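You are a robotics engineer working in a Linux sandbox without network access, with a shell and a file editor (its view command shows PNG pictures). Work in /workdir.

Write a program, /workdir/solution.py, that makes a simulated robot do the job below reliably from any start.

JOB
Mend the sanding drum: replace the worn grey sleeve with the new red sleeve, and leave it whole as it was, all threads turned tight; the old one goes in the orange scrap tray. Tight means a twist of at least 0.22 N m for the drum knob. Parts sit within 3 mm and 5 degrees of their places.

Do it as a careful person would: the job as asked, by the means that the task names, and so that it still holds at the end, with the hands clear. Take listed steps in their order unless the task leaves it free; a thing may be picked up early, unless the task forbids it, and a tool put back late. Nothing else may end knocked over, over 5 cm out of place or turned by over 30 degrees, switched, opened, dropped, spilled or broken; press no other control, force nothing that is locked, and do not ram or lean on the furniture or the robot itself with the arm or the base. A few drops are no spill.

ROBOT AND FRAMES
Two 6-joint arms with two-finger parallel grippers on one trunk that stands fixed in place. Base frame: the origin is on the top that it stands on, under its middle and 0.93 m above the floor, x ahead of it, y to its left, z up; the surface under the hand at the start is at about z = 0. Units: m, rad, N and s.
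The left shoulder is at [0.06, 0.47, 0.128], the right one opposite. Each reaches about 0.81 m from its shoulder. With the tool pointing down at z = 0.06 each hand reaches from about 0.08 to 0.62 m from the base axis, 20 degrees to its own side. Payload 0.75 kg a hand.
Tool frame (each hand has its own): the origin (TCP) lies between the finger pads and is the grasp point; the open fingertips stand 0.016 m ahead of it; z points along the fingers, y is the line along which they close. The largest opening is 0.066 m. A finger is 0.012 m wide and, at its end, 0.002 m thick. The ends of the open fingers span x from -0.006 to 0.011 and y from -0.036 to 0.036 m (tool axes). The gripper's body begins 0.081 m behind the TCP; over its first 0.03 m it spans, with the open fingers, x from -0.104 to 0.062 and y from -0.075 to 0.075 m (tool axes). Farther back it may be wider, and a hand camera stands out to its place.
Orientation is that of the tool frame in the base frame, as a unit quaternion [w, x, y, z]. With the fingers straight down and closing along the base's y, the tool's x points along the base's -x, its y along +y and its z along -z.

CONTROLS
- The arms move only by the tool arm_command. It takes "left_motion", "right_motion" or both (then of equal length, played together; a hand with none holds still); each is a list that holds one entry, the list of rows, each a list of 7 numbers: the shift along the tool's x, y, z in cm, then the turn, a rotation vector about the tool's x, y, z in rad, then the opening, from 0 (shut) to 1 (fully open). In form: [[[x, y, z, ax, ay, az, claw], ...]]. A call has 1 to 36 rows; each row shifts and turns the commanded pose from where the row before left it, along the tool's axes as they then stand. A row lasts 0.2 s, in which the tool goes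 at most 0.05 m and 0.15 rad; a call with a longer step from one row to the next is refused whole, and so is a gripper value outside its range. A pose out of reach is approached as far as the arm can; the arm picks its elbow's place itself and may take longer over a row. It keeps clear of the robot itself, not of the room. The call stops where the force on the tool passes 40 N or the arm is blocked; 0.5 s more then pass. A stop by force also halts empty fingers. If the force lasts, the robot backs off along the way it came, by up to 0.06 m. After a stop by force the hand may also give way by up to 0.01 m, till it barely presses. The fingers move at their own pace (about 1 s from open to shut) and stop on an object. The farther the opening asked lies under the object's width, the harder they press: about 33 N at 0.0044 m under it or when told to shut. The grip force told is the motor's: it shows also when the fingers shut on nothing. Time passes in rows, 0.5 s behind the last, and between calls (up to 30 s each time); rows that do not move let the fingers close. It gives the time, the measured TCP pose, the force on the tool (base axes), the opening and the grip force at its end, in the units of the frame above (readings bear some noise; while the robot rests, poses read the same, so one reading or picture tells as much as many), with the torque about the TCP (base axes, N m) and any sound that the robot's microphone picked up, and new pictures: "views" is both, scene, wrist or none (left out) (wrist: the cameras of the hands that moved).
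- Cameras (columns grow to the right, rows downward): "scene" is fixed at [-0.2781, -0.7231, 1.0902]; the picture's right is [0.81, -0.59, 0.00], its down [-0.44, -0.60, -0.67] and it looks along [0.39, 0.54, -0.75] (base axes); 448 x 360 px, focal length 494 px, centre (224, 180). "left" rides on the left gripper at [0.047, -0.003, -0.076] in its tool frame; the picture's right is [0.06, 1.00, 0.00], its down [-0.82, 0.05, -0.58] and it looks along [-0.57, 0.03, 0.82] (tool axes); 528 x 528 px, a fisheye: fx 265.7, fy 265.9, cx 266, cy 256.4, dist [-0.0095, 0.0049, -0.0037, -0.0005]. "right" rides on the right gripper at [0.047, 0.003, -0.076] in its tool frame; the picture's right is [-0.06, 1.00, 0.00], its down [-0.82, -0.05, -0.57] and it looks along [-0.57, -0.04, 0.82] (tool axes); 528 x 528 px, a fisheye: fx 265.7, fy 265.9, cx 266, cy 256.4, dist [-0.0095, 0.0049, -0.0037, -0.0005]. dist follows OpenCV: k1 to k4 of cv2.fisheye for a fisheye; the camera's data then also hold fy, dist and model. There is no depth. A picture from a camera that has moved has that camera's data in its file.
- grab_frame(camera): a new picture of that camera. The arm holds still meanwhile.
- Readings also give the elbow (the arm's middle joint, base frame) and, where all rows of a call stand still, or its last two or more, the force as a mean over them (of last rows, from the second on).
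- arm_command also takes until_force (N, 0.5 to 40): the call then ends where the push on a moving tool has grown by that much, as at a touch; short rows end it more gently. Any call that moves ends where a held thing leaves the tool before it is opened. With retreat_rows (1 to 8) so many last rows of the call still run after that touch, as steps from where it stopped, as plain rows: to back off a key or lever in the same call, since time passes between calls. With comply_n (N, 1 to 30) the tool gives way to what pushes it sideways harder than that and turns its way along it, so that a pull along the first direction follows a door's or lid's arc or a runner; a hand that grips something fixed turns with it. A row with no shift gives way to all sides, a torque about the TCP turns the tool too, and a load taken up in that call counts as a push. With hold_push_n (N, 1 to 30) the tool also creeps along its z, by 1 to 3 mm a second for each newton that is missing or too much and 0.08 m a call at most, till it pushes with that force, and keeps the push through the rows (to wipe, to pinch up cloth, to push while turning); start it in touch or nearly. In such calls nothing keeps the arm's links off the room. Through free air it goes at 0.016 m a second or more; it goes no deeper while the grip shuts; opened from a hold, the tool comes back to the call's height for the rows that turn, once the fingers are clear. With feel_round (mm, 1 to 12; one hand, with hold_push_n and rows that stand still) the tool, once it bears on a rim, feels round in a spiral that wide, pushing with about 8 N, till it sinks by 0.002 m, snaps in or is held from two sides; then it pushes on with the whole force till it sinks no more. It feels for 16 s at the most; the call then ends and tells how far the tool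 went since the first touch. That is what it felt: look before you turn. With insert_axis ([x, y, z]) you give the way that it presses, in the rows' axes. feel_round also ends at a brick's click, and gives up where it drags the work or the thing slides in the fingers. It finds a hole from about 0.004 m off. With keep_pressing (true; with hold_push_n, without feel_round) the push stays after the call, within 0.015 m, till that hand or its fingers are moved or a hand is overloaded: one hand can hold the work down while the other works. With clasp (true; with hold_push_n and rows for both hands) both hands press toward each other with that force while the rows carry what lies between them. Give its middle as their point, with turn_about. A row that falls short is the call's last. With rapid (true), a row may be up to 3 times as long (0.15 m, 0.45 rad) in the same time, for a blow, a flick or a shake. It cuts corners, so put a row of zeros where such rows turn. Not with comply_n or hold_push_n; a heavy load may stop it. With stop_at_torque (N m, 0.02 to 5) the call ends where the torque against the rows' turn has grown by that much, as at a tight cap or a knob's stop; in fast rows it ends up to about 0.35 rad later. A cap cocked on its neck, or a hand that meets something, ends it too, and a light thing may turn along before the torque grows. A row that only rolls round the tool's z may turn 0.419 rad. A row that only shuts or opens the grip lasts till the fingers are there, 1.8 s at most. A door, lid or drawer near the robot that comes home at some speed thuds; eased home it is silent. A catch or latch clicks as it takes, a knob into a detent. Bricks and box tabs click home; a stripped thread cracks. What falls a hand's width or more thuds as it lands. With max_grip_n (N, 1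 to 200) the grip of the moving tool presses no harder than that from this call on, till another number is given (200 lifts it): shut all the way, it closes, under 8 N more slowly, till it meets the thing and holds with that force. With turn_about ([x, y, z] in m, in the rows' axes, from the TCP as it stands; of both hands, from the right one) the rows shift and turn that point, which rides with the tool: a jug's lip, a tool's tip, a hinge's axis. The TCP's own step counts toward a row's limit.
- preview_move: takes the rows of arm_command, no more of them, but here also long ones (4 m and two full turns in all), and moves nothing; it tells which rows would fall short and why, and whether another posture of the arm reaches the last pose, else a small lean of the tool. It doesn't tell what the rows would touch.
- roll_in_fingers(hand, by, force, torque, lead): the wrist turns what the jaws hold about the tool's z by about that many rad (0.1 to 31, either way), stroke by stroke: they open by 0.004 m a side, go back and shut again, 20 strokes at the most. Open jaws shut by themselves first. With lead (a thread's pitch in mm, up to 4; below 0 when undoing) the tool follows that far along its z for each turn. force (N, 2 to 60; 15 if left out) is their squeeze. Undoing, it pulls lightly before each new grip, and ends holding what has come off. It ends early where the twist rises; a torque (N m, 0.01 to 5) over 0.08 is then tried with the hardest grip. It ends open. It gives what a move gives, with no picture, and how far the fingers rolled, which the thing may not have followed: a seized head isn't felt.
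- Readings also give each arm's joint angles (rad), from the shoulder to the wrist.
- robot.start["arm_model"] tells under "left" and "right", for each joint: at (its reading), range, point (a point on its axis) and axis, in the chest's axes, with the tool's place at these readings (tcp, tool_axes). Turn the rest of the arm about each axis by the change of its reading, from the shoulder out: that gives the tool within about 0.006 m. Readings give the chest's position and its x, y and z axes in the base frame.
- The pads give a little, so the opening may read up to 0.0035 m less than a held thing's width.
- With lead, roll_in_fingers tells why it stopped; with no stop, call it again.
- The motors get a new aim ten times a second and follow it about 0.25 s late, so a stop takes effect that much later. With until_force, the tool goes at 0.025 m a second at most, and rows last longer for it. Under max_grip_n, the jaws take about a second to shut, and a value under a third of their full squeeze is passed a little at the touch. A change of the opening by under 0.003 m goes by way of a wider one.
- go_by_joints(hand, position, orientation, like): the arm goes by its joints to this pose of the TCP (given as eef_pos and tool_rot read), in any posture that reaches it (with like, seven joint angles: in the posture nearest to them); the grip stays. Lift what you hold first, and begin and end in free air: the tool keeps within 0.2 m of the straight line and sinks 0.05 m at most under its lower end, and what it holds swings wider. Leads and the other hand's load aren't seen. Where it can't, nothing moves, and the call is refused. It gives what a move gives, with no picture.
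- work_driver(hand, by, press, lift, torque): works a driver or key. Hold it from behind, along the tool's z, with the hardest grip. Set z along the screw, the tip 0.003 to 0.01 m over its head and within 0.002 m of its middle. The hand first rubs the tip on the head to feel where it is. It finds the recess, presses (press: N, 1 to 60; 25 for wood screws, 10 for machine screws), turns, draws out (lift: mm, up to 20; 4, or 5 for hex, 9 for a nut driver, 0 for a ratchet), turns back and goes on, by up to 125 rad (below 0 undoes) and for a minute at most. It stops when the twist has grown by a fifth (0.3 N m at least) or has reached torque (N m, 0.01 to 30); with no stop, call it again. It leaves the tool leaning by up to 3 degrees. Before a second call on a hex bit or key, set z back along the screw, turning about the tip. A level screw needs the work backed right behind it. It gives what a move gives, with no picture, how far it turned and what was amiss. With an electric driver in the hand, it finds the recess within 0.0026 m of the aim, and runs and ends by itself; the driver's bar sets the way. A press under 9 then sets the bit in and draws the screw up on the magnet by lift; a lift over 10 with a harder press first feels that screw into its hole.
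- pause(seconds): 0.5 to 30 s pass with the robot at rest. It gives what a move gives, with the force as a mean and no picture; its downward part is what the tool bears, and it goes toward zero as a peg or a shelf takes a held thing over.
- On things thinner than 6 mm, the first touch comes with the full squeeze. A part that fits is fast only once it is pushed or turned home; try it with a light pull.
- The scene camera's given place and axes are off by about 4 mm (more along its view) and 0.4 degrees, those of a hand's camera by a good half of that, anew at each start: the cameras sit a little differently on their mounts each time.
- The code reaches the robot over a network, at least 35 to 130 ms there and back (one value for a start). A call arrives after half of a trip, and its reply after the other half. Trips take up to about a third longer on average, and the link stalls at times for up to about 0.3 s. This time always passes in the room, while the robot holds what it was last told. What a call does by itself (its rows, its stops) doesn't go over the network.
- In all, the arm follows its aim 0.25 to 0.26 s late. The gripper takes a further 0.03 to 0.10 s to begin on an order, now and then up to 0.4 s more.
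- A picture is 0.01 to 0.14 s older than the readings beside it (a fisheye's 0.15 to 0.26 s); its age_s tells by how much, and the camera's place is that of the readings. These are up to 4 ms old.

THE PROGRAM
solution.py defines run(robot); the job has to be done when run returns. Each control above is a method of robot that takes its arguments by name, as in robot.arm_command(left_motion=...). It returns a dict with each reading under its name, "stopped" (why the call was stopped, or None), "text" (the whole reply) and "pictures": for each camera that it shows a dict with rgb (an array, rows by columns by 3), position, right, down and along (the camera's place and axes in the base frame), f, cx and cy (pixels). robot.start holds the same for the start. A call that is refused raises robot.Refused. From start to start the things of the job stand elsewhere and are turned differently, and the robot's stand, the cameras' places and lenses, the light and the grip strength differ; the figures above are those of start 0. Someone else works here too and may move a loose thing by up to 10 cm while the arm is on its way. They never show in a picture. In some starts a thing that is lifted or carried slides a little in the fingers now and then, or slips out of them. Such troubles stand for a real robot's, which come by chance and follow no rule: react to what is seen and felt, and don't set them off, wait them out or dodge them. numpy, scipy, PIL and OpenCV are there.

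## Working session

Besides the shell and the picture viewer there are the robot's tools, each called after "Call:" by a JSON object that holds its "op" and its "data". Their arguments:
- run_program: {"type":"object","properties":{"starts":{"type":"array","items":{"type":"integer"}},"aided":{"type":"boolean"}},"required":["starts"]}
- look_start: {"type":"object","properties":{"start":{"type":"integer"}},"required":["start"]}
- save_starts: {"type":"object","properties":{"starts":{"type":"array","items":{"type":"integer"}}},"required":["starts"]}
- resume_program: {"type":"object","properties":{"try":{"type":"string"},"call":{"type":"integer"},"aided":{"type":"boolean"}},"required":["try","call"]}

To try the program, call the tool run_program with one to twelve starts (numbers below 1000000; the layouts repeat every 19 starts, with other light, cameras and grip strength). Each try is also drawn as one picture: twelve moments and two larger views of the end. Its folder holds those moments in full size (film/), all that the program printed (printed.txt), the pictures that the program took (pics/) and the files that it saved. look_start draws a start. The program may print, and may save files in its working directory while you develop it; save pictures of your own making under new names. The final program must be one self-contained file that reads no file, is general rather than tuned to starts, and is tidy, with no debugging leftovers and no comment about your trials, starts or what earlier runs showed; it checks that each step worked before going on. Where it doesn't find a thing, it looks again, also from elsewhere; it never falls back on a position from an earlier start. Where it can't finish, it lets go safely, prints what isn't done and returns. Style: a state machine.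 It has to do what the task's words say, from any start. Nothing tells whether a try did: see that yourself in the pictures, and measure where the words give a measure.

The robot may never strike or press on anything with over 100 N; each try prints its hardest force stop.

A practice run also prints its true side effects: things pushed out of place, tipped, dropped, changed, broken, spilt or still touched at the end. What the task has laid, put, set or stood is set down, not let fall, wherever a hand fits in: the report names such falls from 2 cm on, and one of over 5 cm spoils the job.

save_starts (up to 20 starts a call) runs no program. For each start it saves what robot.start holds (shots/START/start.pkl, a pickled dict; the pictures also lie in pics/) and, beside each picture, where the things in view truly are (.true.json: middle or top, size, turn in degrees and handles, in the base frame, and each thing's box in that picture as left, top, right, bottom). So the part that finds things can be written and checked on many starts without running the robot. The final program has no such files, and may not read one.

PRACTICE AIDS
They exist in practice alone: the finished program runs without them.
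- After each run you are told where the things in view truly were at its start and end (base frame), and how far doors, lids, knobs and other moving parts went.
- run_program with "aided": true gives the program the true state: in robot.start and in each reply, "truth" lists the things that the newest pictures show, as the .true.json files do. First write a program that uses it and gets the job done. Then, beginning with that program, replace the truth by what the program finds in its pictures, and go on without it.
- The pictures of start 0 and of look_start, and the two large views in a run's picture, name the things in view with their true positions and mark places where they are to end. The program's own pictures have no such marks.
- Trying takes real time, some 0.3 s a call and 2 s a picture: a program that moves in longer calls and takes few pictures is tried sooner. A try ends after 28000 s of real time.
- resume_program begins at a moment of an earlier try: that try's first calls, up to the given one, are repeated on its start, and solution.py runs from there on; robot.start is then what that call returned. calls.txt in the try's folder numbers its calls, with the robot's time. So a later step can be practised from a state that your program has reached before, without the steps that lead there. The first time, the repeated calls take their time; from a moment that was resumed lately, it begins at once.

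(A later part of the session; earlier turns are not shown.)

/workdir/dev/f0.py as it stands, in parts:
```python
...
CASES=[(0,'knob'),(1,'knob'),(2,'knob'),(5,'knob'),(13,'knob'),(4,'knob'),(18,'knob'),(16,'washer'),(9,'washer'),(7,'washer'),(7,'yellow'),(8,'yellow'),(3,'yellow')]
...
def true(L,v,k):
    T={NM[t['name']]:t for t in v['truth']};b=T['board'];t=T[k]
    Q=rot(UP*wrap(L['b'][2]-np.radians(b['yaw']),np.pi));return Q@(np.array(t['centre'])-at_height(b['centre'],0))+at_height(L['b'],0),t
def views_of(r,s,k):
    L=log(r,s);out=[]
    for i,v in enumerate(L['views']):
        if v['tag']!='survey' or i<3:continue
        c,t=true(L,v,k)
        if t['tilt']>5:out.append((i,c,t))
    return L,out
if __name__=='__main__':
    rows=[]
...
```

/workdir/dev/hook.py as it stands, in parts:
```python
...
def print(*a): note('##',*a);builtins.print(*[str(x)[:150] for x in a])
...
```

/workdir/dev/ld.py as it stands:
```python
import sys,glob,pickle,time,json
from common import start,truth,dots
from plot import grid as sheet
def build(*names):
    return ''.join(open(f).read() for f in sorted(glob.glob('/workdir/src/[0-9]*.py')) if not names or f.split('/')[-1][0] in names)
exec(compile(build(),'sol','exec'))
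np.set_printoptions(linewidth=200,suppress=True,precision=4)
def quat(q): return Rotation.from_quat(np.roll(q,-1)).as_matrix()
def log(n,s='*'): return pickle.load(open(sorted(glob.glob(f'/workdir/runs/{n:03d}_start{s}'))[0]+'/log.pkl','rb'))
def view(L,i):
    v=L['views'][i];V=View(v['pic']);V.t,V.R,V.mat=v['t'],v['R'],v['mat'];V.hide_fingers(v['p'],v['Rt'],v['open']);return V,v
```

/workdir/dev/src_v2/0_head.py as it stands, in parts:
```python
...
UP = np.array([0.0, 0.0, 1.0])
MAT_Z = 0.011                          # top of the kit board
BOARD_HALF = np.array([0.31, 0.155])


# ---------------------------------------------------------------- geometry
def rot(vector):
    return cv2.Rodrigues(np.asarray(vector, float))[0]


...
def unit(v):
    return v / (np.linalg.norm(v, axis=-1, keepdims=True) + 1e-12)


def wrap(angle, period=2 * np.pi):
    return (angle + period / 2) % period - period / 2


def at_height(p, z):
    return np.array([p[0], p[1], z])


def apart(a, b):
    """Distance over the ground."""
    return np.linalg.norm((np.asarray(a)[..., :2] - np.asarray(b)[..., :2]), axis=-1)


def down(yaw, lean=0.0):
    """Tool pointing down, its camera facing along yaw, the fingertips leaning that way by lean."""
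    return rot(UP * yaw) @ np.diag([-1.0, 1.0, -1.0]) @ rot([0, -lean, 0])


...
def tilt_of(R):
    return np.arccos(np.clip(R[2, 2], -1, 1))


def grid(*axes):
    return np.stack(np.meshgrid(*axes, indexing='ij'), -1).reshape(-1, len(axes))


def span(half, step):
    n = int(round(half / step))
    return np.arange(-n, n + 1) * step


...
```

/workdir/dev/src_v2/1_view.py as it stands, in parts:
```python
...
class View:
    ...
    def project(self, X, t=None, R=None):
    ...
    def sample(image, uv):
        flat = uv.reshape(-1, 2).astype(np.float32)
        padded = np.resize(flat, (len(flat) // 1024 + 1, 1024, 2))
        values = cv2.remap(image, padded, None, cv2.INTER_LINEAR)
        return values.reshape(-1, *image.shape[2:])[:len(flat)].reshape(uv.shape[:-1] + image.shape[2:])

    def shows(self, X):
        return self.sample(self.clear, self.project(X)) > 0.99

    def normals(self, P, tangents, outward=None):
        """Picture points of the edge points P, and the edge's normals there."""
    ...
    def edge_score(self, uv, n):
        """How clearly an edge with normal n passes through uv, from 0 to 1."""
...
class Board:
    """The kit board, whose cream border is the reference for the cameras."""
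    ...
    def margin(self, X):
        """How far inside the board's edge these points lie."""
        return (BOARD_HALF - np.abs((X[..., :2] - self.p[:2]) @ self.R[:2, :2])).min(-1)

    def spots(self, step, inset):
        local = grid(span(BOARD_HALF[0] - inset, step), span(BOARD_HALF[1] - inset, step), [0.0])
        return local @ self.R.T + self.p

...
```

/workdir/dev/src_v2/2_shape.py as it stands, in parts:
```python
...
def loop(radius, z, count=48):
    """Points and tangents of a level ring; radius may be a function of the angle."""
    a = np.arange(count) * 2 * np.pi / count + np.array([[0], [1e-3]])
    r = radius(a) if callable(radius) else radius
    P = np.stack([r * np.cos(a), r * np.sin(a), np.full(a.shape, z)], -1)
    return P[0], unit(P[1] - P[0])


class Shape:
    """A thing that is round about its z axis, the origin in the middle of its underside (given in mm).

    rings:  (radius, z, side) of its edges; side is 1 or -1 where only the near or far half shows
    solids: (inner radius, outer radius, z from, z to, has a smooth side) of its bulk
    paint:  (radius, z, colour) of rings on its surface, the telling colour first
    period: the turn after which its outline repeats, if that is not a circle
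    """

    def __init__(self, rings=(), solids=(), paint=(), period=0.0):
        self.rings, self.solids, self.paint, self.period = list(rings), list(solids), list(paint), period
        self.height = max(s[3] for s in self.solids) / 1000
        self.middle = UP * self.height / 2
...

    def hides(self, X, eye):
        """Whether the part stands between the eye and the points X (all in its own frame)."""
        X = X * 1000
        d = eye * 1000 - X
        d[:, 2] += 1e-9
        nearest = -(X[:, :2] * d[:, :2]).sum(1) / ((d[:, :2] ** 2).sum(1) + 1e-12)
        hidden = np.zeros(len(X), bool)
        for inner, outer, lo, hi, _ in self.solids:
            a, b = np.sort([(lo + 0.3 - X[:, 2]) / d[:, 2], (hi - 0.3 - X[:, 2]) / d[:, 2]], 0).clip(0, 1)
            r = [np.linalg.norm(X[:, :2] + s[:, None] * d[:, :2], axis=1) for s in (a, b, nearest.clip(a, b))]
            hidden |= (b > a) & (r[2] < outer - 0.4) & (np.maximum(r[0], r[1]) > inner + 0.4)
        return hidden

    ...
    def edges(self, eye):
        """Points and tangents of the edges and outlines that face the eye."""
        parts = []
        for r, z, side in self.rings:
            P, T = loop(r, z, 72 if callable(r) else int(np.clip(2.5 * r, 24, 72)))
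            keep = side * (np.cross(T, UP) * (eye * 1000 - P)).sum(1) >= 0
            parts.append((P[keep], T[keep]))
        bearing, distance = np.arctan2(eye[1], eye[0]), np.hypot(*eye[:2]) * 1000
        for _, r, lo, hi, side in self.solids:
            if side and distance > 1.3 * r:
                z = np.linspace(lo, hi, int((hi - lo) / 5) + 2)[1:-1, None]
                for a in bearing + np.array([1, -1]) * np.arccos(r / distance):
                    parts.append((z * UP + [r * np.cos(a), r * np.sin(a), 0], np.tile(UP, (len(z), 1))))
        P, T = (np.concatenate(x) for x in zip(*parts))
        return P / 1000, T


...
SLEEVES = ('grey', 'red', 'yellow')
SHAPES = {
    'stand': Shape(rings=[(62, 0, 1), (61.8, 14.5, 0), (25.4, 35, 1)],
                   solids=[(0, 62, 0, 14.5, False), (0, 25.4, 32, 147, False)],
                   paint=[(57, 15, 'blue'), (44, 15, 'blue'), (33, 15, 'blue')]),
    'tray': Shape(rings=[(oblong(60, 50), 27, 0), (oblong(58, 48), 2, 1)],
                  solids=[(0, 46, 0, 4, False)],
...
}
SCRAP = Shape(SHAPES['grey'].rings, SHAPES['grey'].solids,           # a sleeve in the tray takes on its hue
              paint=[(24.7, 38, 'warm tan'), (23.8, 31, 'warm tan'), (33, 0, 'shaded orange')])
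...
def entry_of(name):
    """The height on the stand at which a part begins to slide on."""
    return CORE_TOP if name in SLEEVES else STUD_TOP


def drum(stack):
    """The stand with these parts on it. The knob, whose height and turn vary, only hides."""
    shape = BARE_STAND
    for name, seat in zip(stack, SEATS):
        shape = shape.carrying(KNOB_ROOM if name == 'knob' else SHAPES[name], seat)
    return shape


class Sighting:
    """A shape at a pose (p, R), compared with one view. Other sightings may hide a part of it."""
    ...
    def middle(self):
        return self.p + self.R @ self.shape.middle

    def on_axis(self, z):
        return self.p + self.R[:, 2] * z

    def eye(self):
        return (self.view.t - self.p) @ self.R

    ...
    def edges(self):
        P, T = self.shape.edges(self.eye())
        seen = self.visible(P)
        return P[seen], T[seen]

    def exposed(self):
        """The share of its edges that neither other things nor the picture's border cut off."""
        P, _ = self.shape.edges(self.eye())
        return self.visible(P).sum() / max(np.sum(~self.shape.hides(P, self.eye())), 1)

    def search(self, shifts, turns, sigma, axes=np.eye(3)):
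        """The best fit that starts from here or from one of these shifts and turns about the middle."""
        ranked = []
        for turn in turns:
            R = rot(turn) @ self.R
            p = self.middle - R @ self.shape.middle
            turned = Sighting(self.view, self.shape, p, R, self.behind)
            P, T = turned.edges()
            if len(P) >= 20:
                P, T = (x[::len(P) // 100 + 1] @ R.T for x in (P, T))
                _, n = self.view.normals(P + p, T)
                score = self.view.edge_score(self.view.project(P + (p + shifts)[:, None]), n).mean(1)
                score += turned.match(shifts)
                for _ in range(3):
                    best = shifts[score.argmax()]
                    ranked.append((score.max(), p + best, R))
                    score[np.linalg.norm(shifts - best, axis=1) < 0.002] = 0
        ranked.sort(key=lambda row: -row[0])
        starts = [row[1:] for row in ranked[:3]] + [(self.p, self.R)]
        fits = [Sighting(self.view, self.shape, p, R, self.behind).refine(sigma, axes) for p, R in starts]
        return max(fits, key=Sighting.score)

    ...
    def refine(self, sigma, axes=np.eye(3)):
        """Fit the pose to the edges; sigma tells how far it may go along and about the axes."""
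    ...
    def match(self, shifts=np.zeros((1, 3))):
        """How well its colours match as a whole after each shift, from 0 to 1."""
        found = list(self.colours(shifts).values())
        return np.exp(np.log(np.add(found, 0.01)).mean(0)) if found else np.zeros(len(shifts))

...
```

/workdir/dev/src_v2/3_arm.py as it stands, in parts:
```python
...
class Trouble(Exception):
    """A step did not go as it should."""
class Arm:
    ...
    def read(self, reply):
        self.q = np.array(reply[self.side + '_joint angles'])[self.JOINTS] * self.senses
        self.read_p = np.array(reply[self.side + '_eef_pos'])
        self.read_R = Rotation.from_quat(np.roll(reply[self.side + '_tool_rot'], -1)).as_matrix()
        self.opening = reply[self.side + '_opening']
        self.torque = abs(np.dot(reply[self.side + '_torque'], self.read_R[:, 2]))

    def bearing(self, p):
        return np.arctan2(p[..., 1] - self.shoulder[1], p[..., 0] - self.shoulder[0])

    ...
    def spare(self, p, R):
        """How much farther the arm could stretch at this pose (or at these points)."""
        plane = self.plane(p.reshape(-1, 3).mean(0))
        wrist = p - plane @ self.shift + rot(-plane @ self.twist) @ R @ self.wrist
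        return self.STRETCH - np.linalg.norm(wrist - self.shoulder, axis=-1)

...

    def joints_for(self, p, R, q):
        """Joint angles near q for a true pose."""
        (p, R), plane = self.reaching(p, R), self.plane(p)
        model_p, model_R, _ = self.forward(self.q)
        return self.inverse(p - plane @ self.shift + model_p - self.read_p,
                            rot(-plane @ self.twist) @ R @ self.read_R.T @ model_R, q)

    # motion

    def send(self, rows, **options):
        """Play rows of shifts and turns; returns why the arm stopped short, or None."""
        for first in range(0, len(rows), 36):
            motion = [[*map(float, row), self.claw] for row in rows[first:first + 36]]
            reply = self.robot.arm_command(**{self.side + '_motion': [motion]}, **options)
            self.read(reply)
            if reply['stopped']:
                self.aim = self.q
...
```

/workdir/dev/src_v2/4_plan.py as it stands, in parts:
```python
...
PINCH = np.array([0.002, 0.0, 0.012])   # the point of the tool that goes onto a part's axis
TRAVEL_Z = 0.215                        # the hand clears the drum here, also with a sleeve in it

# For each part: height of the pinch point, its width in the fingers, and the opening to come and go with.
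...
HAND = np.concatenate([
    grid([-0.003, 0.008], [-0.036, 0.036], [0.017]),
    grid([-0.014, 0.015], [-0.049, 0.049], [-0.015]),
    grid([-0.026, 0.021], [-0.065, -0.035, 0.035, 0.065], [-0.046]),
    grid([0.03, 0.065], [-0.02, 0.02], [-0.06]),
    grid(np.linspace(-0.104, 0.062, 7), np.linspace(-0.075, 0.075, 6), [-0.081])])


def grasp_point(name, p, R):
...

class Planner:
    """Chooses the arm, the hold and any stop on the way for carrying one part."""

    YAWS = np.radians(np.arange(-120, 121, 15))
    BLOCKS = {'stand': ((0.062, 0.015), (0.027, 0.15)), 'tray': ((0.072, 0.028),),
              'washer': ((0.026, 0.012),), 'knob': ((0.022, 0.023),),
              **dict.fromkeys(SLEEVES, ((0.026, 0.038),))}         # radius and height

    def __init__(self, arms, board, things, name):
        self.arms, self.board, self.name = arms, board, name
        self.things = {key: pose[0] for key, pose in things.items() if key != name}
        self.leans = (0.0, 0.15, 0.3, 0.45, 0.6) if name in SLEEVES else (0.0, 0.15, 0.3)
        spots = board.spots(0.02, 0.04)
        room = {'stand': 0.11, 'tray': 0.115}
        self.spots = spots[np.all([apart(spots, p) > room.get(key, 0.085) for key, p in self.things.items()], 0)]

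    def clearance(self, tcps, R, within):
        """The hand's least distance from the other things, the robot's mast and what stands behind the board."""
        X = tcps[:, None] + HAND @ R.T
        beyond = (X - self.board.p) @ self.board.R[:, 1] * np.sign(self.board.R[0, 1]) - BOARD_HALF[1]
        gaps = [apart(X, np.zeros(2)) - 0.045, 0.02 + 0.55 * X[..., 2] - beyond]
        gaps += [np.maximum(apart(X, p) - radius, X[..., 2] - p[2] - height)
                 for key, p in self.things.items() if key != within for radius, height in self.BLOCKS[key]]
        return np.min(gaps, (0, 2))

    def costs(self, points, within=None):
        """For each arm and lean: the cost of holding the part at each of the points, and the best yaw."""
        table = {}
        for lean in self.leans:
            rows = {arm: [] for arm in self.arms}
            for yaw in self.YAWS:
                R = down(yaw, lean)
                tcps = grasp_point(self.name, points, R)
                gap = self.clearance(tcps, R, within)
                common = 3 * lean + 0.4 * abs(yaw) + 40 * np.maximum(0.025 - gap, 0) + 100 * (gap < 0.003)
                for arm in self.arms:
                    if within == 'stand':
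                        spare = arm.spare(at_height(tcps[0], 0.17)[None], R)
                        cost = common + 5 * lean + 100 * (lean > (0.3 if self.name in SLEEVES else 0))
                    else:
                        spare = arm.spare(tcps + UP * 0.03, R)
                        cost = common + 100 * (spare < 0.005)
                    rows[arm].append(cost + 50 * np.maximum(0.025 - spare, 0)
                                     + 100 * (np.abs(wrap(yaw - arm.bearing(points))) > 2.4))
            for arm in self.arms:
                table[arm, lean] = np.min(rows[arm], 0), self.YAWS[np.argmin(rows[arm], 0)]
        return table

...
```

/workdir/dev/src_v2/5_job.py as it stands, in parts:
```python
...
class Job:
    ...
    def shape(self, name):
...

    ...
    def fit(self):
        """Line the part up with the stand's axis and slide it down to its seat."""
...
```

View /workdir/dev/z.png

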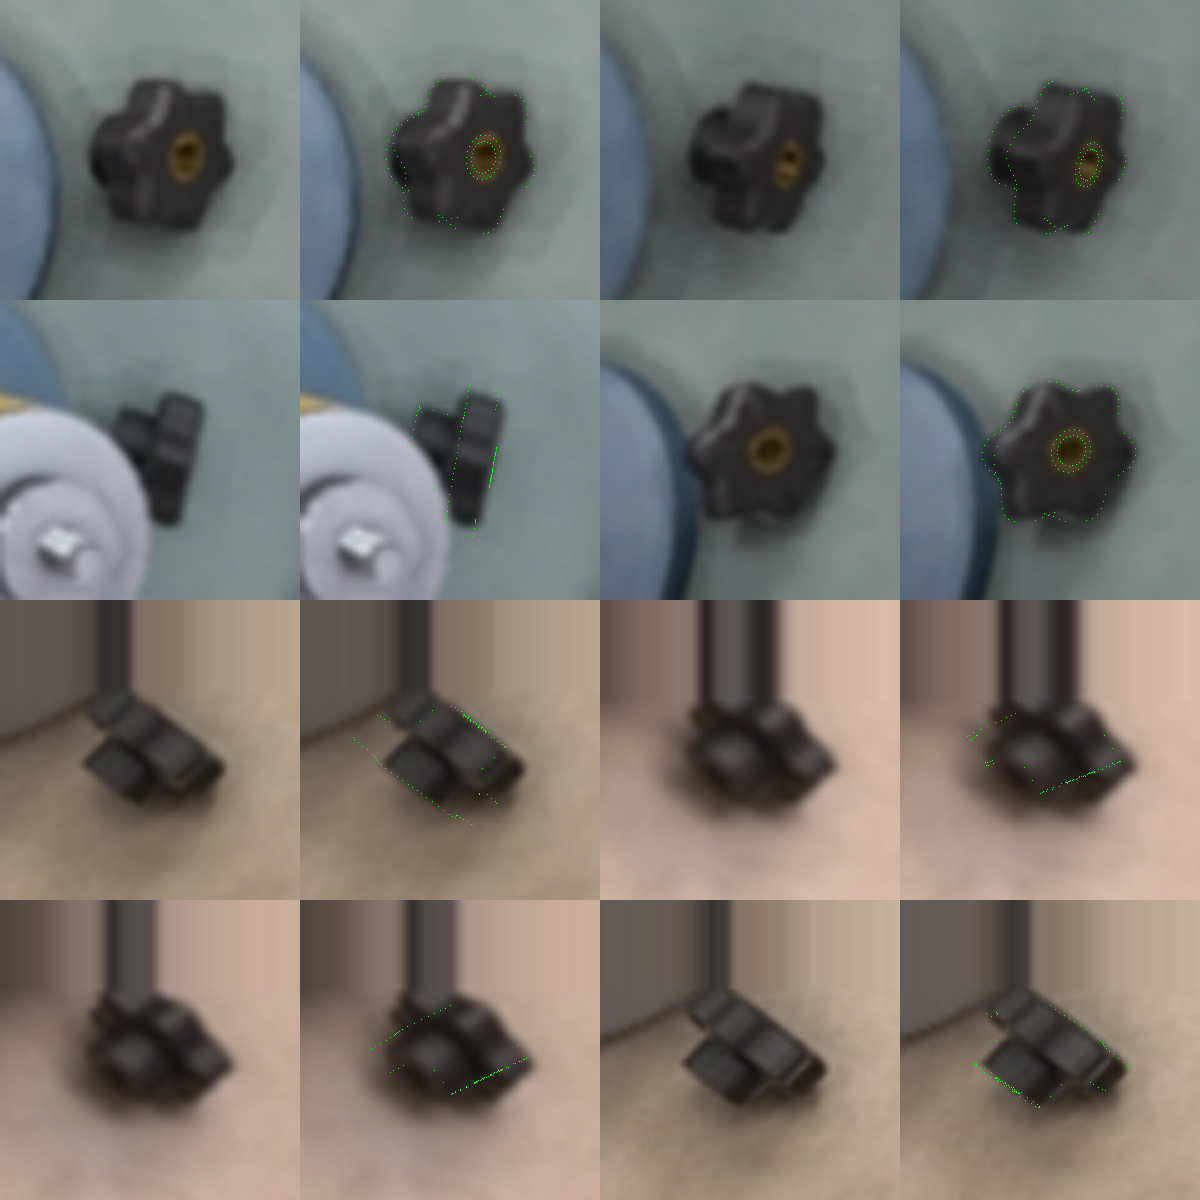

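```bash
cd /workdir; python - <<'E'
import re
p='src/2_shape.py';s=open(p).read()
s=s.replace("""    rings:  (radius, z, side) of its edges; side is 1 or -1 where only the near or far half shows
""","""    rings:  (radius, z, side) of its edges; side is 1 or -1 where, from above, only the near or far half shows
""")
s=s.replace("""            keep = side * (np.cross(T, UP) * (eye * 1000 - P)).sum(1) >= 0
""","""            keep = side * eye[2] * (np.cross(T, UP) * (eye * 1000 - P)).sum(1) >= 0
""")
s=s.replace("""    def hides(self, X, eye):""","""    def depth(self, R):
        \"\"\"How far it reaches below its middle when it is turned as R.\"\"\"
        return max(r / 1000 * np.hypot(*R[2, :2]) + (self.middle[2] - z / 1000) * R[2, 2]
                   for _, r, lo, hi, _ in self.solids for z in (lo, hi))

    def hides(self, X, eye):""")
s=s.replace("""SCRAP = Shape(""","""FALLEN = {                                                           # the parts as seen from any side
    **{colour: SHAPES[colour] for colour in SLEEVES},
    'washer': Shape(SHAPES['washer'].rings + [(4.4, 0, 1)], [(4.4, 25.5, 0, 2.4, False), (4.4, 12.5, 2.4, 12, True)],
                    SHAPES['washer'].paint + [(21, 0, 'steel'), (10, 0, 'steel')]),
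    'knob': Shape(SHAPES['knob'].rings + [(10.5, 0, 0), (4, 0, 0)], [(4, 10.5, 0, 12, True), (4, 16.7, 12, 23, False)],
                  [(r, z, 'black') for r, z in ((13, 23), (16.7, 17), (14, 12), (10.5, 5), (8, 0))], np.pi / 3),
}
SCRAP = Shape(""")
old=s[s.index("    def search(self, shifts, turns"):s.index("        ranked.sort(key=lambda row: -row[0])")]
new='''    def rate(self, shifts):
        """How well its edges and colours match the picture after each shift."""
        P, T = self.edges()
        if len(P) < 20:
            return np.zeros(len(shifts))
        P, T = (x[::len(P) // 100 + 1] @ self.R.T for x in (P, T))
        _, n = self.view.normals(P + self.p, T)
        return self.view.edge_score(self.view.project(P + (self.p + shifts)[:, None]), n).mean(1) + self.match(shifts)

    def search(self, shifts, turns, sigma, axes=np.eye(3)):
        """The best fit that starts from here or from one of these shifts and turns about the middle."""
        ranked = []
        for turn in turns:
            R = rot(turn) @ self.R
            p = self.middle - R @ self.shape.middle
            score = Sighting(self.view, self.shape, p, R, self.behind).rate(shifts)
            for _ in range(3 * score.any()):
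                best = shifts[score.argmax()]
                ranked.append((score.max(), p + best, R))
                score[np.linalg.norm(shifts - best, axis=1) < 0.002] = 0
'''
s=s.replace(old,new)
s+='''

def fit_fallen(view, shape, spot, behind=()):
    """The best fit of a part that rests about on this spot, turned in any way."""
    centre = spot + shape.middle
    ray = unit(view.t - centre)
    step = 0.009 * np.linalg.norm(view.t - centre)
    shifts = grid(span(0.012, step), span(0.012, step), [0.0])
    ranked = []
    for tilt in np.linspace(0, np.pi, 11):
        for way, spin in grid(np.linspace(0, 2 * np.pi, int(20 * np.sin(tilt)) + 1, endpoint=False),
                              span(shape.period / 3, np.pi / 9)):
            R = rot(UP * way) @ rot([0, tilt, 0]) @ rot(UP * spin)
            if R[:, 2] @ ray > 0 if shape.tints[0] in SLEEVES else abs(R[:, 2] @ ray) > 0.35:
                p = centre + ray * (shape.depth(R) - shape.middle[2]) / ray[2] - R @ shape.middle
                score = Sighting(view, shape, p, R, behind).rate(shifts)
                ranked.append((score.max(), p + shifts[score.argmax()], R))
    ranked.sort(key=lambda row: -row[0])
    sigma = np.repeat([0.003, 0.15], 3)
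    fits = [Sighting(view, shape, p, R, behind).refine(sigma).refine(sigma) for _, p, R in ranked[:8]]
    return max(fits, key=lambda fit: fit.score() + fit.agree)


def find_fallen(view, shape, spots, behind):
    """The best sighting of a part that lies anyhow on one of the spots, or None."""
    colour = view.colour(shape.tints[0])
    radius = max(solid[1] for solid in shape.solids) / 1000
    inner, outer = (view.sample(colour, view.project((spots + shape.middle)[:, None] + loop(r, 0, 16)[0])).mean(1)
                    for r in (0.6 * radius, 1.9 * radius))
    scores = (inner - outer) * view.shows(spots)
    fits = []
    while len(fits) < 4 and scores.max() > 0.15:
        best = spots[scores.argmax()]
        scores[np.linalg.norm(spots - best, axis=1) < 0.03] = 0
        fits.append(fit_fallen(view, shape, best, behind))
    return sorted(fits, key=lambda fit: -fit.score() - fit.agree)
'''
open(p,'w').write(s)
E
cd dev; cat > f3.py <<'E'
from f0 import *
from multiprocessing import Pool
def crop(V,fs,c,w=45,k=200):
    x,y=V.project(c);im=cv2.getRectSubPix(V.rgb[...,::-1].astype(np.uint8),(2*w,2*w),(float(x),float(y)));im=cv2.resize(im,(k,k),interpolation=cv2.INTER_CUBIC)
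    for f,col in zip(fs,[(0,255,0),(0,0,255)]):
        P,_=f.edges()
        for u in (V.project(P@f.R.T+f.p)-[x,y])*k/(2*w)+k/2-.5: cv2.circle(im,tuple(u.round().astype(int).tolist()),0,col,-1)
    return im
def tstack(L,v,k):
    st=true(L,v,'stand')[0];out=[]
    for n in('grey','red','yellow','washer','knob'):
        try:c,t=true(L,v,n)
        except KeyError:continue
        if apart(c,st)<.004 and t['tilt']<5:out.append((c[2],n))
    return [n for _,n in sorted(out)]
def one(a):
    s,k=a;L,vs=views_of(21,s,k);out=[];B=Board(*L['b'])
    for i,c,t in vs[:8]:
        V,v=view(L,i);st=at_height(true(L,v,'stand')[0],MAT_Z);stack=tstack(L,v,k)
        behind=[Sighting(V,drum(stack),st)]
        sp=B.spots(.008,-.1);sp[:,2]=MAT_Z*(B.margin(sp)>0)+.015*(apart(sp,st)<.062);sp=sp[apart(sp,st)>.04]
        for n in ('grey','red','yellow','washer','knob'):
            if n!=k and n not in stack: sp=sp[apart(sp,true(L,v,n)[0])>.03]
        sp=np.vstack([sp,st+grid(span(.016,.008),span(.016,.008),[entry_of(k)-.023])])
        t0=time.time();fs=find_fallen(V,FALLEN[k],sp,behind)
        out.append(f"{s} {k} {i} T{t['tilt']} {time.time()-t0:.0f}s | "+' | '.join(f"{'OK ' if np.linalg.norm(f.middle-c)<.012 else 'xx '}{np.degrees(tilt_of(f.R)):.0f}/{np.degrees(np.arctan2(f.R[1,2],f.R[0,2])):.0f} a{f.agree:.2f} m{f.match()[0]:.2f} x{f.exposed():.2f}" for f in fs[:3]))
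    return out
if __name__=='__main__':
    for o in Pool(2).imap(one,CASES):print('\n'.join(o))
E
time python f3.py
```

```text
0 knob 19 T180 12s | OK 179/149 a0.90 m0.85 x1.00 | xx 128/-45 a0.62 m0.94 x1.00 | xx 120/-43 a0.60 m0.87 x1.00
0 knob 20 T180 12s | OK 178/66 a0.93 m0.78 x1.00 | xx 125/146 a0.60 m0.69 x0.20 | xx 159/51 a0.40 m0.94 x0.49
0 knob 21 T180 13s | OK 177/95 a0.93 m0.75 x1.00 | xx 68/163 a0.73 m0.27 x0.62 | xx 75/-52 a0.56 m0.30 x0.92
0 knob 22 T180 10s | OK 178/172 a0.86 m0.70 x1.00 | xx 38/89 a0.68 m0.40 x0.21 | xx 125/-150 a0.67 m0.32 x1.00
0 knob 23 T180 12s | OK 179/-13 a0.93 m0.90 x1.00 | xx 51/158 a0.86 m0.65 x0.42 | xx 123/-43 a0.54 m0.87 x1.00
0 knob 24 T180 12s | OK 178/90 a0.97 m0.80 x1.00 | xx 27/-135 a0.71 m0.59 x0.36 | xx 149/150 a0.51 m0.95 x0.89
0 knob 25 T180 8s | xx 116/68 a0.71 m0.63 x0.26 | xx 163/22 a0.82 m0.28 x0.37 | xx 144/66 a0.33 m0.75 x0.99
0 knob 26 T180 13s | OK 179/-70 a0.93 m0.85 x1.00 | xx 156/-83 a0.45 m0.79 x0.87 | xx 80/149 a0.33 m0.94 x1.00
1 knob 23 T180 12s | OK 179/113 a0.93 m0.86 x1.00 | xx 127/37 a0.61 m0.97 x1.00 | xx 137/59 a0.50 m0.87 x0.58
1 knob 24 T180 10s | OK 178/-17 a0.91 m0.84 x1.00 | xx 94/-120 a0.63 m0.30 x0.96 | xx 0/0 a0.00 m0.00 x0.02
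1 knob 25 T180 9s | OK 179/-102 a0.91 m0.77 x1.00 | xx 135/9 a0.83 m0.17 x0.32 | xx 62/168 a0.63 m0.16 x1.00
1 knob 26 T180 12s | OK 179/160 a0.90 m0.74 x1.00 | xx 133/-178 a0.83 m0.57 x0.41 | xx 76/-2 a0.69 m0.26 x1.00
1 knob 27 T180 12s | OK 179/74 a0.96 m0.88 x1.00 | xx 135/-14 a0.47 m0.93 x1.00 | xx 31/-72 a0.50 m0.85 x0.95
1 knob 28 T180 13s | OK 75/128 a0.82 m0.82 x0.85 | xx 24/-4 a0.50 m0.84 x0.95 | xx 159/83 a0.61 m0.63 x0.88
1 knob 29 T180 3s | OK 178/-99 a0.85 m0.74 x1.00
1 knob 30 T180 11s | OK 178/105 a0.89 m0.70 x1.00 | xx 133/5 a0.62 m0.84 x0.94 | xx 50/-71 a0.64 m0.61 x0.29
2 knob 25 T180 13s | OK 179/152 a0.89 m0.86 x0.98 | xx 95/172 a0.77 m0.22 x1.00 | xx 74/166 a0.73 m0.20 x1.00
2 knob 26 T180 9s | OK 178/-12 a0.90 m0.83 x0.93 | xx 130/-110 a0.91 m0.50 x0.19 | xx 80/-178 a0.65 m0.17 x1.00
2 knob 27 T180 10s | xx 18/-94 a0.67 m0.36 x0.69 | xx 95/66 a0.57 m0.31 x0.94 | xx 0/0 a0.00 m0.00 x0.00
2 knob 28 T180 12s | xx 131/-175 a0.90 m0.54 x0.43 | OK 169/-64 a0.74 m0.72 x1.00 | xx 110/144 a0.43 m0.76 x0.87
2 knob 29 T180 12s | OK 179/29 a0.98 m0.88 x0.98 | xx 138/-175 a0.94 m0.68 x0.31 | xx 146/42 a0.69 m0.92 x0.42
2 knob 30 T180 6s | OK 8/-26 a0.94 m0.86 x0.29 | xx 144/-34 a0.54 m0.93 x0.72
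2 knob 31 T180 9s | xx 73/159 a0.84 m0.39 x0.48 | xx 32/84 a0.74 m0.59 x0.24 | xx 139/28 a0.78 m0.37 x0.45
2 knob 32 T180 13s | OK 177/82 a0.90 m0.71 x0.99 | xx 143/132 a0.68 m0.72 x0.27 | xx 119/157 a0.61 m0.74 x0.67
5 knob 19 T180 11s | OK 179/23 a0.86 m0.94 x1.00 | xx 124/173 a0.71 m0.70 x0.89 | xx 61/-68 a0.65 m0.81 x0.18
5 knob 20 T180 10s | OK 178/-63 a0.93 m0.71 x0.82 | xx 149/-147 a0.65 m0.44 x1.00 | xx 0/0 a0.00 m0.00 x0.00
5 knob 21 T180 11s | OK 179/-119 a0.94 m0.79 x1.00 | xx 33/-159 a0.74 m0.44 x1.00 | xx 71/-105 a0.61 m0.38 x0.70
5 knob 22 T180 12s | OK 179/141 a0.91 m0.81 x1.00 | xx 73/26 a0.65 m0.23 x1.00 | xx 131/-84 a0.67 m0.12 x0.35
5 knob 23 T180 12s | OK 180/144 a0.91 m0.93 x1.00 | xx 75/-164 a0.61 m0.95 x1.00 | xx 99/-43 a0.57 m0.81 x1.00
5 knob 24 T180 7s | xx 40/132 a0.95 m0.50 x0.30 | xx 129/-83 a0.72 m0.30 x0.72 | xx 0/0 a0.00 m0.00 x0.06
5 knob 25 T180 9s | OK 177/-98 a0.82 m0.76 x1.00 | xx 16/118 a0.78 m0.38 x0.67 | xx 122/-178 a0.69 m0.20 x0.49
5 knob 26 T180 11s | OK 177/31 a0.89 m0.82 x0.97 | xx 50/-70 a0.74 m0.58 x0.28 | xx 124/175 a0.51 m0.62 x0.99
13 knob 25 T180 12s | OK 180/131 a0.98 m0.86 x1.00 | xx 138/31 a0.57 m0.98 x1.00 | xx 26/-154 a0.60 m0.90 x1.00
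13 knob 26 T180 10s | OK 178/-15 a0.85 m0.82 x1.00 | xx 105/-157 a0.61 m0.20 x1.00 | xx 50/-174 a0.61 m0.18 x1.00
13 knob 27 T180 7s | OK 158/92 a0.82 m0.78 x0.41 | xx 63/-69 a1.00 m0.00 x0.33 | xx 18/-95 a0.61 m0.39 x0.97
13 knob 28 T180 9s | OK 179/167 a0.89 m0.78 x1.00 | xx 84/158 a0.79 m0.42 x1.00 | xx 71/134 a0.66 m0.25 x1.00
13 knob 29 T180 12s | OK 179/-22 a0.86 m0.91 x1.00 | xx 113/22 a0.88 m0.73 x0.33 | xx 142/30 a0.50 m0.98 x1.00
13 knob 30 T180 7s | OK 3/-84 a0.88 m0.81 x1.00 | xx 127/-10 a0.74 m0.24 x0.53 | xx 67/157 a0.65 m0.19 x1.00
13 knob 31 T180 6s | xx 14/95 a1.00 m0.53 x0.19 | xx 14/137 a0.70 m0.30 x0.95 | xx 114/-76 a0.22 m0.41 x0.45
13 knob 32 T180 9s | OK 179/56 a0.89 m0.70 x1.00 | xx 93/152 a0.71 m0.71 x0.75 | xx 26/169 a0.56 m0.91 x1.00
4 knob 19 T90 10s | xx 136/-50 a0.68 m0.71 x0.38 | xx 121/-40 a0.55 m0.80 x1.00 | xx 163/-3 a0.76 m0.24 x1.00
4 knob 20 T90 8s | xx 130/169 a0.70 m0.68 x0.49 | xx 126/-176 a0.82 m0.40 x0.75 | xx 80/127 a0.73 m0.21 x1.00
4 knob 21 T90 10s | xx 83/154 a0.78 m0.39 x1.00 | xx 89/171 a0.66 m0.18 x0.84 | xx 66/5 a0.61 m0.22 x1.00
4 knob 22 T90 9s | xx 130/-126 a0.69 m0.57 x0.23 | xx 99/-79 a0.64 m0.24 x1.00 | xx 113/-159 a0.40 m0.66 x1.00
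4 knob 23 T90 9s | xx 127/-31 a0.55 m0.95 x1.00 | OK 130/147 a0.76 m0.49 x0.81 | xx 82/129 a0.53 m0.94 x1.00
4 knob 24 T90 11s | xx 133/-178 a0.91 m0.47 x0.36 | OK 148/25 a0.69 m0.50 x0.76 | xx 117/-88 a0.62 m0.28 x0.50
4 knob 25 T90 7s | xx 119/-178 a0.67 m0.21 x1.00 | xx 81/-95 a0.65 m0.11 x0.86 | xx 100/137 a0.47 m0.32 x0.93
4 knob 26 T90 9s | xx 144/22 a0.76 m0.88 x0.27 | xx 105/-129 a0.31 m0.82 x0.40 | xx 124/-10 a0.32 m0.74 x0.29
18 knob 19 T56 12s | OK 52/79 a0.81 m0.88 x1.00 | xx 132/175 a0.88 m0.38 x0.36 | xx 69/-177 a1.00 m0.14 x0.48
18 knob 20 T56 10s | xx 138/-31 a0.46 m0.95 x1.00 | xx 134/1 a0.45 m0.95 x1.00 | xx 33/149 a0.50 m0.86 x1.00
18 knob 21 T56 10s | xx 156/10 a0.96 m0.72 x0.25 | xx 138/-11 a0.89 m0.75 x0.25 | xx 81/9 a0.59 m0.30 x1.00
18 knob 22 T56 8s | xx 112/-166 a0.79 m0.69 x0.58 | xx 118/-5 a0.82 m0.27 x0.45 | xx 32/174 a0.65 m0.20 x0.81
18 knob 23 T56 8s | OK 54/81 a0.86 m0.83 x1.00 | xx 121/-41 a0.88 m0.42 x0.46 | xx 134/178 a0.84 m0.46 x0.40
18 knob 24 T56 9s | xx 36/-138 a0.73 m0.67 x0.34 | OK 144/-25 a0.71 m0.67 x0.76 | xx 47/-155 a0.54 m0.93 x1.00
18 knob 25 T56 9s | xx 134/131 a0.85 m0.66 x0.18 | xx 109/36 a0.63 m0.88 x1.00 | xx 116/-0 a0.53 m0.90 x1.00
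18 knob 26 T56 9s | OK 57/86 a0.94 m0.87 x1.00 | xx 124/-168 a0.55 m0.68 x1.00 | xx 132/-131 a0.51 m0.63 x0.44
16 washer 23 T162 4s | xx 159/-127 a1.00 m0.78 x0.92 | OK 160/-125 a0.99 m0.78 x0.92 | OK 130/-23 a0.70 m0.77 x0.85
16 washer 24 T162 3s | xx 117/-178 a0.69 m0.40 x1.00 | xx 96/-175 a0.65 m0.41 x1.00 | xx 160/178 a0.56 m0.41 x1.00
16 washer 25 T162 4s | OK 159/-121 a0.89 m0.39 x0.69 | xx 63/128 a0.64 m0.39 x0.68 | xx 86/-6 a0.54 m0.39 x1.00
16 washer 26 T162 3s | OK 163/-84 a0.91 m0.78 x1.00 | OK 159/-75 a0.90 m0.78 x1.00 | xx 48/-95 a0.62 m0.53 x0.83
16 washer 27 T162 3s | OK 161/-123 a1.00 m0.77 x1.00 | xx 160/-123 a1.00 m0.76 x1.00 | xx 131/-141 a0.77 m0.44 x0.52
16 washer 28 T162 3s | xx 64/-4 a0.72 m0.40 x1.00 | xx 66/3 a0.71 m0.40 x1.00 | xx 64/-2 a0.69 m0.41 x1.00
16 washer 29 T162 4s | xx 79/-3 a0.95 m0.00 x0.09 | xx 90/-25 a0.65 m0.44 x0.77 | xx 94/160 a0.57 m0.39 x1.00
16 washer 30 T162 4s | OK 165/-123 a1.00 m0.95 x1.00 | OK 165/92 a0.56 m0.88 x0.92 | xx 84/-50 a0.40 m0.20 x0.97
9 washer 23 T8 4s | xx 107/18 a0.74 m0.79 x1.00 | xx 93/127 a0.66 m0.78 x0.78 | xx 21/166 a0.70 m0.46 x0.97
9 washer 24 T8 3s | OK 9/113 a0.96 m0.90 x0.84 | xx 111/-161 a0.61 m0.79 x1.00 | xx 142/-130 a0.72 m0.55 x0.29
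9 washer 25 T8 3s | OK 8/95 a0.99 m0.92 x0.80 | xx 143/114 a0.76 m0.87 x0.80 | xx 58/90 a0.44 m0.28 x0.76
9 washer 26 T8 2s | xx 74/12 a0.39 m0.23 x0.99 | xx 127/-174 a0.26 m0.27 x1.00 | OK 54/-21 a0.00 m0.00 x0.00
9 washer 27 T8 3s | OK 8/120 a0.97 m0.87 x0.87 | xx 159/133 a0.77 m0.79 x0.68 | xx 164/13 a0.69 m0.44 x0.74
9 washer 28 T8 3s | OK 9/109 a0.93 m0.90 x0.98 | xx 147/18 a0.66 m0.52 x0.63 | xx 34/33 a0.53 m0.44 x0.89
9 washer 29 T8 3s | OK 27/165 a0.83 m0.42 x0.93 | xx 142/-74 a0.40 m0.40 x0.63 | xx 138/-90 a0.20 m0.30 x0.89
9 washer 30 T8 3s | xx 171/1 a0.86 m0.70 x0.38 | xx 172/-166 a0.88 m0.27 x0.43 | xx 77/15 a0.39 m0.32 x1.00
7 washer 23 T57 3s | xx 67/88 a1.00 m0.80 x0.22 | OK 55/82 a0.84 m0.59 x0.97 | xx 89/-63 a0.73 m0.72 x0.85
7 washer 26 T180 3s | OK 168/10 a1.00 m0.83 x1.00 | xx 135/-116 a0.69 m0.52 x0.67 | xx 36/159 a0.59 m0.38 x0.39
7 washer 30 T180 3s | OK 170/-2 a0.99 m0.83 x1.00 | xx 104/-100 a0.96 m0.00 x0.28 | xx 156/16 a0.57 m0.41 x0.32
7 washer 31 T180 4s | OK 179/155 a1.00 m0.81 x1.00 | xx 109/81 a1.00 m0.00 x0.31 | xx 70/3 a0.62 m0.38 x1.00
7 washer 32 T180 2s | OK 175/-7 a0.98 m0.93 x0.49 | xx 111/92 a0.89 m0.48 x0.31 | xx 0/0 a0.00 m0.00 x0.00
7 washer 33 T180 5s | OK 175/-139 a0.95 m0.61 x1.00 | xx 133/-136 a0.91 m0.35 x0.35 | xx 57/81 a0.50 m0.34 x1.00
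7 washer 34 T180 3s | OK 179/-113 a0.92 m0.77 x1.00 | OK 149/23 a0.91 m0.78 x1.00 | xx 26/-120 a1.00 m0.00 x0.28
7 washer 35 T180 4s | OK 177/-62 a1.00 m0.93 x1.00 | xx 71/7 a0.63 m0.39 x1.00 | xx 89/7 a0.64 m0.30 x1.00
7 yellow 30 T90 1s | OK 93/59 a0.99 m0.65 x1.00
7 yellow 31 T90 2s | OK 90/-119 a0.90 m0.69 x1.00 | OK 89/-119 a0.85 m0.72 x1.00 | xx 106/-125 a0.67 m0.64 x1.00
7 yellow 32 T90 3s | OK 90/-120 a0.92 m0.66 x1.00 | OK 87/-123 a0.75 m0.64 x1.00 | xx 64/153 a0.68 m0.41 x1.00
7 yellow 33 T90 2s | OK 87/61 a0.85 m0.64 x1.00 | OK 94/147 a0.73 m0.39 x1.00
7 yellow 34 T90 3s | OK 94/-120 a0.97 m0.76 x1.00 | xx 94/-119 a0.77 m0.59 x1.00 | xx 76/55 a0.76 m0.52 x1.00
7 yellow 35 T90 0s | 
7 yellow 36 T90 2s | OK 90/-119 a0.90 m0.72 x0.94 | OK 91/-119 a0.88 m0.72 x0.95
7 yellow 37 T90 2s | OK 90/59 a0.80 m0.60 x1.00 | xx 52/-120 a0.67 m0.56 x1.00
8 yellow 31 T35 2s | xx 95/170 a0.93 m0.80 x0.57 | OK 35/86 a0.74 m0.83 x0.89 | xx 38/90 a0.59 m0.84 x0.82
8 yellow 32 T35 3s | OK 36/80 a0.69 m0.73 x0.91 | xx 75/165 a0.84 m0.00 x0.32 | xx 77/-160 a0.56 m0.18 x0.77
8 yellow 33 T35 0s | 
8 yellow 35 T35 2s | OK 35/84 a0.75 m0.81 x0.84 | xx 38/94 a0.65 m0.89 x0.60 | xx 28/81 a0.67 m0.82 x0.86
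8 yellow 36 T35 2s | OK 36/80 a0.71 m0.75 x0.91 | xx 77/167 a0.80 m0.00 x0.31 | xx 55/-120 a0.64 m0.03 x0.82
8 yellow 37 T35 0s | 
8 yellow 40 T35 4s | OK 36/86 a0.77 m0.82 x0.99 | xx 27/79 a0.69 m0.83 x0.86 | xx 78/-22 a0.71 m0.74 x0.72
8 yellow 41 T35 3s | OK 36/79 a0.71 m0.69 x0.91 | xx 71/177 a0.88 m0.00 x0.35 | xx 55/-120 a0.75 m0.07 x0.78
3 yellow 94 T35 3s | OK 36/136 a0.94 m0.67 x0.95 | xx 26/130 a0.70 m0.58 x0.78 | xx 70/12 a0.84 m0.23 x0.83
3 yellow 95 T35 3s | OK 22/144 a0.59 m0.52 x0.89 | xx 71/-180 a0.78 m0.00 x0.45 | xx 125/137 a0.69 m0.01 x0.55
3 yellow 96 T35 2s | xx 81/-19 a0.81 m0.67 x0.41 | xx 47/-84 a0.88 m0.00 x0.24 | xx 120/34 a0.72 m0.00 x0.22
3 yellow 97 T35 3s | xx 58/136 a0.91 m0.87 x0.49 | xx 21/158 a0.82 m0.80 x0.42 | xx 88/31 a0.81 m0.75 x0.60
3 yellow 98 T35 2s | OK 37/133 a0.84 m0.66 x0.76 | xx 61/-4 a0.81 m0.00 x0.81 | xx 36/82 a0.66 m0.11 x0.49
3 yellow 99 T35 0s | 
3 yellow 100 T35 0s | 
3 yellow 101 T35 2s | OK 35/107 a0.79 m0.64 x0.14 | xx 74/4 a1.00 m0.00 x0.30 | xx 127/-61 a0.69 m0.00 x0.28
real	5m51.395s
user	11m26.550s
sys	0m1.720s
```

```bash
cd /workdir; python - <<'E'
p='src/2_shape.py';s=open(p).read()
s=s.replace("""                  [(r, z, 'black') for r, z in ((13, 23), (16.7, 17), (14, 12), (10.5, 5), (8, 0))], np.pi / 3),""",
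"""                  [(13, 23, 'black'), (16.7, 17, 'black'), (14, 12, 'black'), (10.5, 5, 'black'), (8, 0, 'black'),
                   (5.3, 0, 'not brass')], period=np.pi / 3),""")
s=s.replace('''    """The best sighting of a part that lies anyhow on one of the spots, or None."""''','''    """Sightings of a part that lies anyhow on one of the spots, the best first."""''')
s=s.replace("""    return sorted(fits, key=lambda fit: -fit.score() - fit.agree)
""","""    fits = [fit for fit in fits if fit.exposed() > 0.8 and fit.match()[0] > 0.55]
    return sorted(fits, key=lambda fit: -fit.agree)
""")
open(p,'w').write(s)

p='src/3_arm.py';s=open(p).read()
s=s.replace("""    # motion
""","""    def manages(self, p, yaw, lean):
        \"\"\"Whether the wrist can lean the tool so, at p and on the way down to it, clear of its stops.\"\"\"
        high, R = at_height(p, TRAVEL_Z), down(yaw, lean)
        if self.spare(np.array([p, high]), R).min() < 0.005 or apart(p + R @ self.wrist, self.shoulder) < 0.2:
            return False
        q = self.joints_for(high, down(self.bearing(p)), self.zero) + [0, 0, 0, 0, 0, wrap(yaw - self.bearing(p))]
        for pose in ((high, down(yaw)), (high, down(yaw, lean / 2)), (high, R), (p, R)):
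            q = self.joints_for(*pose, q)
            if not (abs(q[3]) < 1.5 and 0.4 < q[4] < 2.12 and abs(q[5]) < 2.8):
                return False
        return True

    # motion
""")
open(p,'w').write(s)

p='src/4_plan.py';s=open(p).read()
s=s.replace("""TRAVEL_Z = 0.215                        # the hand clears the drum here, also with a sleeve in it
""","")
s=s.replace("""    grid(np.linspace(-0.104, 0.062, 7), np.linspace(-0.075, 0.075, 6), [-0.081])])
""","""    grid(np.linspace(-0.104, 0.062, 7), np.linspace(-0.075, 0.075, 6), [-0.081])])
HAND_AND_WRIST = np.concatenate([HAND, HAND[-42:] - UP * 0.03, grid(span(0.05, 0.025), span(0.05, 0.025), [-0.15, -0.2])])
""")
s=s.replace("""class Planner:
""","""def pinch_of(name, fit):
    \"\"\"The point at which to take a fallen part: by its widest, but a level washer by its hub.\"\"\"
    height = {'knob': 0.017, 'washer': 0.0012 if tilt_of(fit.R) > 0.5 else 0.0095}.get(name, 0.019)
    p = fit.on_axis(height)
    return at_height(p, max(p[2], fit.middle[2] - fit.shape.depth(fit.R) + 0.009))


class Planner:
""")
s=s.replace("""        self.leans = (0.0, 0.15, 0.3, 0.45, 0.6) if name in SLEEVES else (0.0, 0.15, 0.3)
""","")
s=s.replace("""    YAWS = np.radians(np.arange(-120, 121, 15))
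""","""    YAWS = np.radians(np.arange(-120, 121, 15))
    LEANS = (0.0, 0.15, 0.3, 0.45, 0.6)
    LEAN_BACK, LEAN_FORTH = -0.65, 1.0                             # beyond these the hand's body meets the ground
""")
s=s.replace("for lean in self.leans:","for lean in self.LEANS:")
s=s.replace("""    def clearance(self, tcps, R, within):""","""    def clearance(self, tcps, R, within, hand=HAND):""")
s=s.replace("X = tcps[:, None] + HAND @ R.T","X = tcps[:, None] + hand @ R.T")
s=s.replace("""                common = 3 * lean + 0.4 * abs(yaw) + 40 * np.maximum(0.025 - gap, 0) + 100 * (gap < 0.003)
""","""                common = (3 * lean + 10 * (lean > 0.3 and self.name not in SLEEVES) + 0.4 * abs(yaw)
                          + 40 * np.maximum(0.025 - gap, 0) + 100 * (gap < 0.003))
""")
s+='''
    def righting(self, pinch, axis, within):
        """The way to take up a fallen part and turn it most nearly upright: the arm, its yaw and its two leans."""
        ways = []
        for yaw in np.arctan2(axis[1], axis[0]) + np.radians(np.arange(0, 360, 15)):
            ahead, across, up = axis @ rot(UP * yaw)
            tilts = np.arctan2(ahead, up) + np.array([-1, 0, 1]) * np.pi * (1 if self.name in SLEEVES else 2)
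            for lean in span(-self.LEAN_BACK, 0.13):
                R = down(yaw, lean)
                gap = self.clearance((pinch - R @ PINCH)[None], R, within, HAND_AND_WRIST)[0]
                for tilt in tilts[:3 * (gap > -0.002)]:
                    last = np.clip(lean + tilt, self.LEAN_BACK, self.LEAN_FORTH)
                    cost = (10 * abs(lean + tilt - last) + 30 * across ** 2 + abs(lean) + last ** 2
                            + 100 * max(0.02 - gap, 0))
                    ways.append((cost, yaw, lean, last))
        for _, yaw, lean, last in sorted(ways):
            for arm in sorted(self.arms, key=lambda arm: apart(pinch, arm.shoulder)):
                if arm.manages(pinch - down(yaw, lean) @ PINCH, yaw, lean):
                    return arm, yaw, lean, last
        raise Trouble(f'there is no way to take up the {self.name}')

    def room_to_lean(self, arm, lean):
        """A free spot and a yaw at which the arm can lean so, and can also lean back to go on from there."""
        tcps, ways = self.spots + UP * 0.03, []
        for yaw in np.radians(np.arange(-180, 180, 15)):
            gap = np.min([self.clearance(tcps, down(yaw, each), None, HAND_AND_WRIST)
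                          for each in (lean, self.LEAN_BACK)], 0)
            cost = 40 * np.maximum(0.04 - gap, 0) + 5 * np.maximum(0.08 - self.board.margin(tcps), 0) + 0.1 * abs(yaw)
            ways += [(cost[k], k, yaw) for k in np.flatnonzero(gap > 0.008)]
        for _, k, yaw in sorted(ways):
            if arm.manages(tcps[k], yaw, lean) and arm.manages(tcps[k], yaw, self.LEAN_BACK):
                return self.spots[k], yaw
        raise Trouble(f'there is no room to stand the {self.name} up')
'''
open(p,'w').write(s)

p='src/0_head.py';s=open(p).read()
s=s.replace("""BOARD_HALF = np.array([0.31, 0.155])
""","""BOARD_HALF = np.array([0.31, 0.155])
TRAVEL_Z = 0.215                       # the hand clears the drum here, also with a sleeve in it
""")
open(p,'w').write(s)
E
cd dev; cat > f4.py <<'E'
from f3 import *
import os
res=[]
for r in (21,23,24,25,26):
  for d in sorted(glob.glob(f'/workdir/runs/{r:03d}_*')):
    if not os.path.exists(d+'/log.pkl'):continue
    L=pickle.load(open(d+'/log.pkl','rb'))
    for i,v in enumerate(L['views']):
        if v['tag'] not in('survey',) and not(v['tag']=='deliver' and v['stack'] is not None and len(v['stack'])<4):continue
        try:st=at_height(true(L,v,'stand')[0],MAT_Z)
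        except KeyError:continue
        if not 0.11<apart(st,v['t'])<0.25:continue
        if v['grip'] is not None and v['tag']=='survey':continue
        res.append((os.path.basename(d),i,{k:v[k] for k in('pic','t','R','mat','p','Rt','open','tag')},st,tstack(L,v,None)))
print(len(res));pickle.dump(res,open('stackviews.pkl','wb'))
import collections;print(collections.Counter((r[2]['tag'],len(r[4])) for r in res))
E
python f4.py
```

```text
553
Counter({('survey', 4): 154, ('survey', 3): 109, ('deliver', 0): 65, ('deliver', 3): 49, ('survey', 1): 45, ('survey', 2): 40, ('deliver', 2): 40, ('deliver', 1): 37, ('survey', 0): 14})
```

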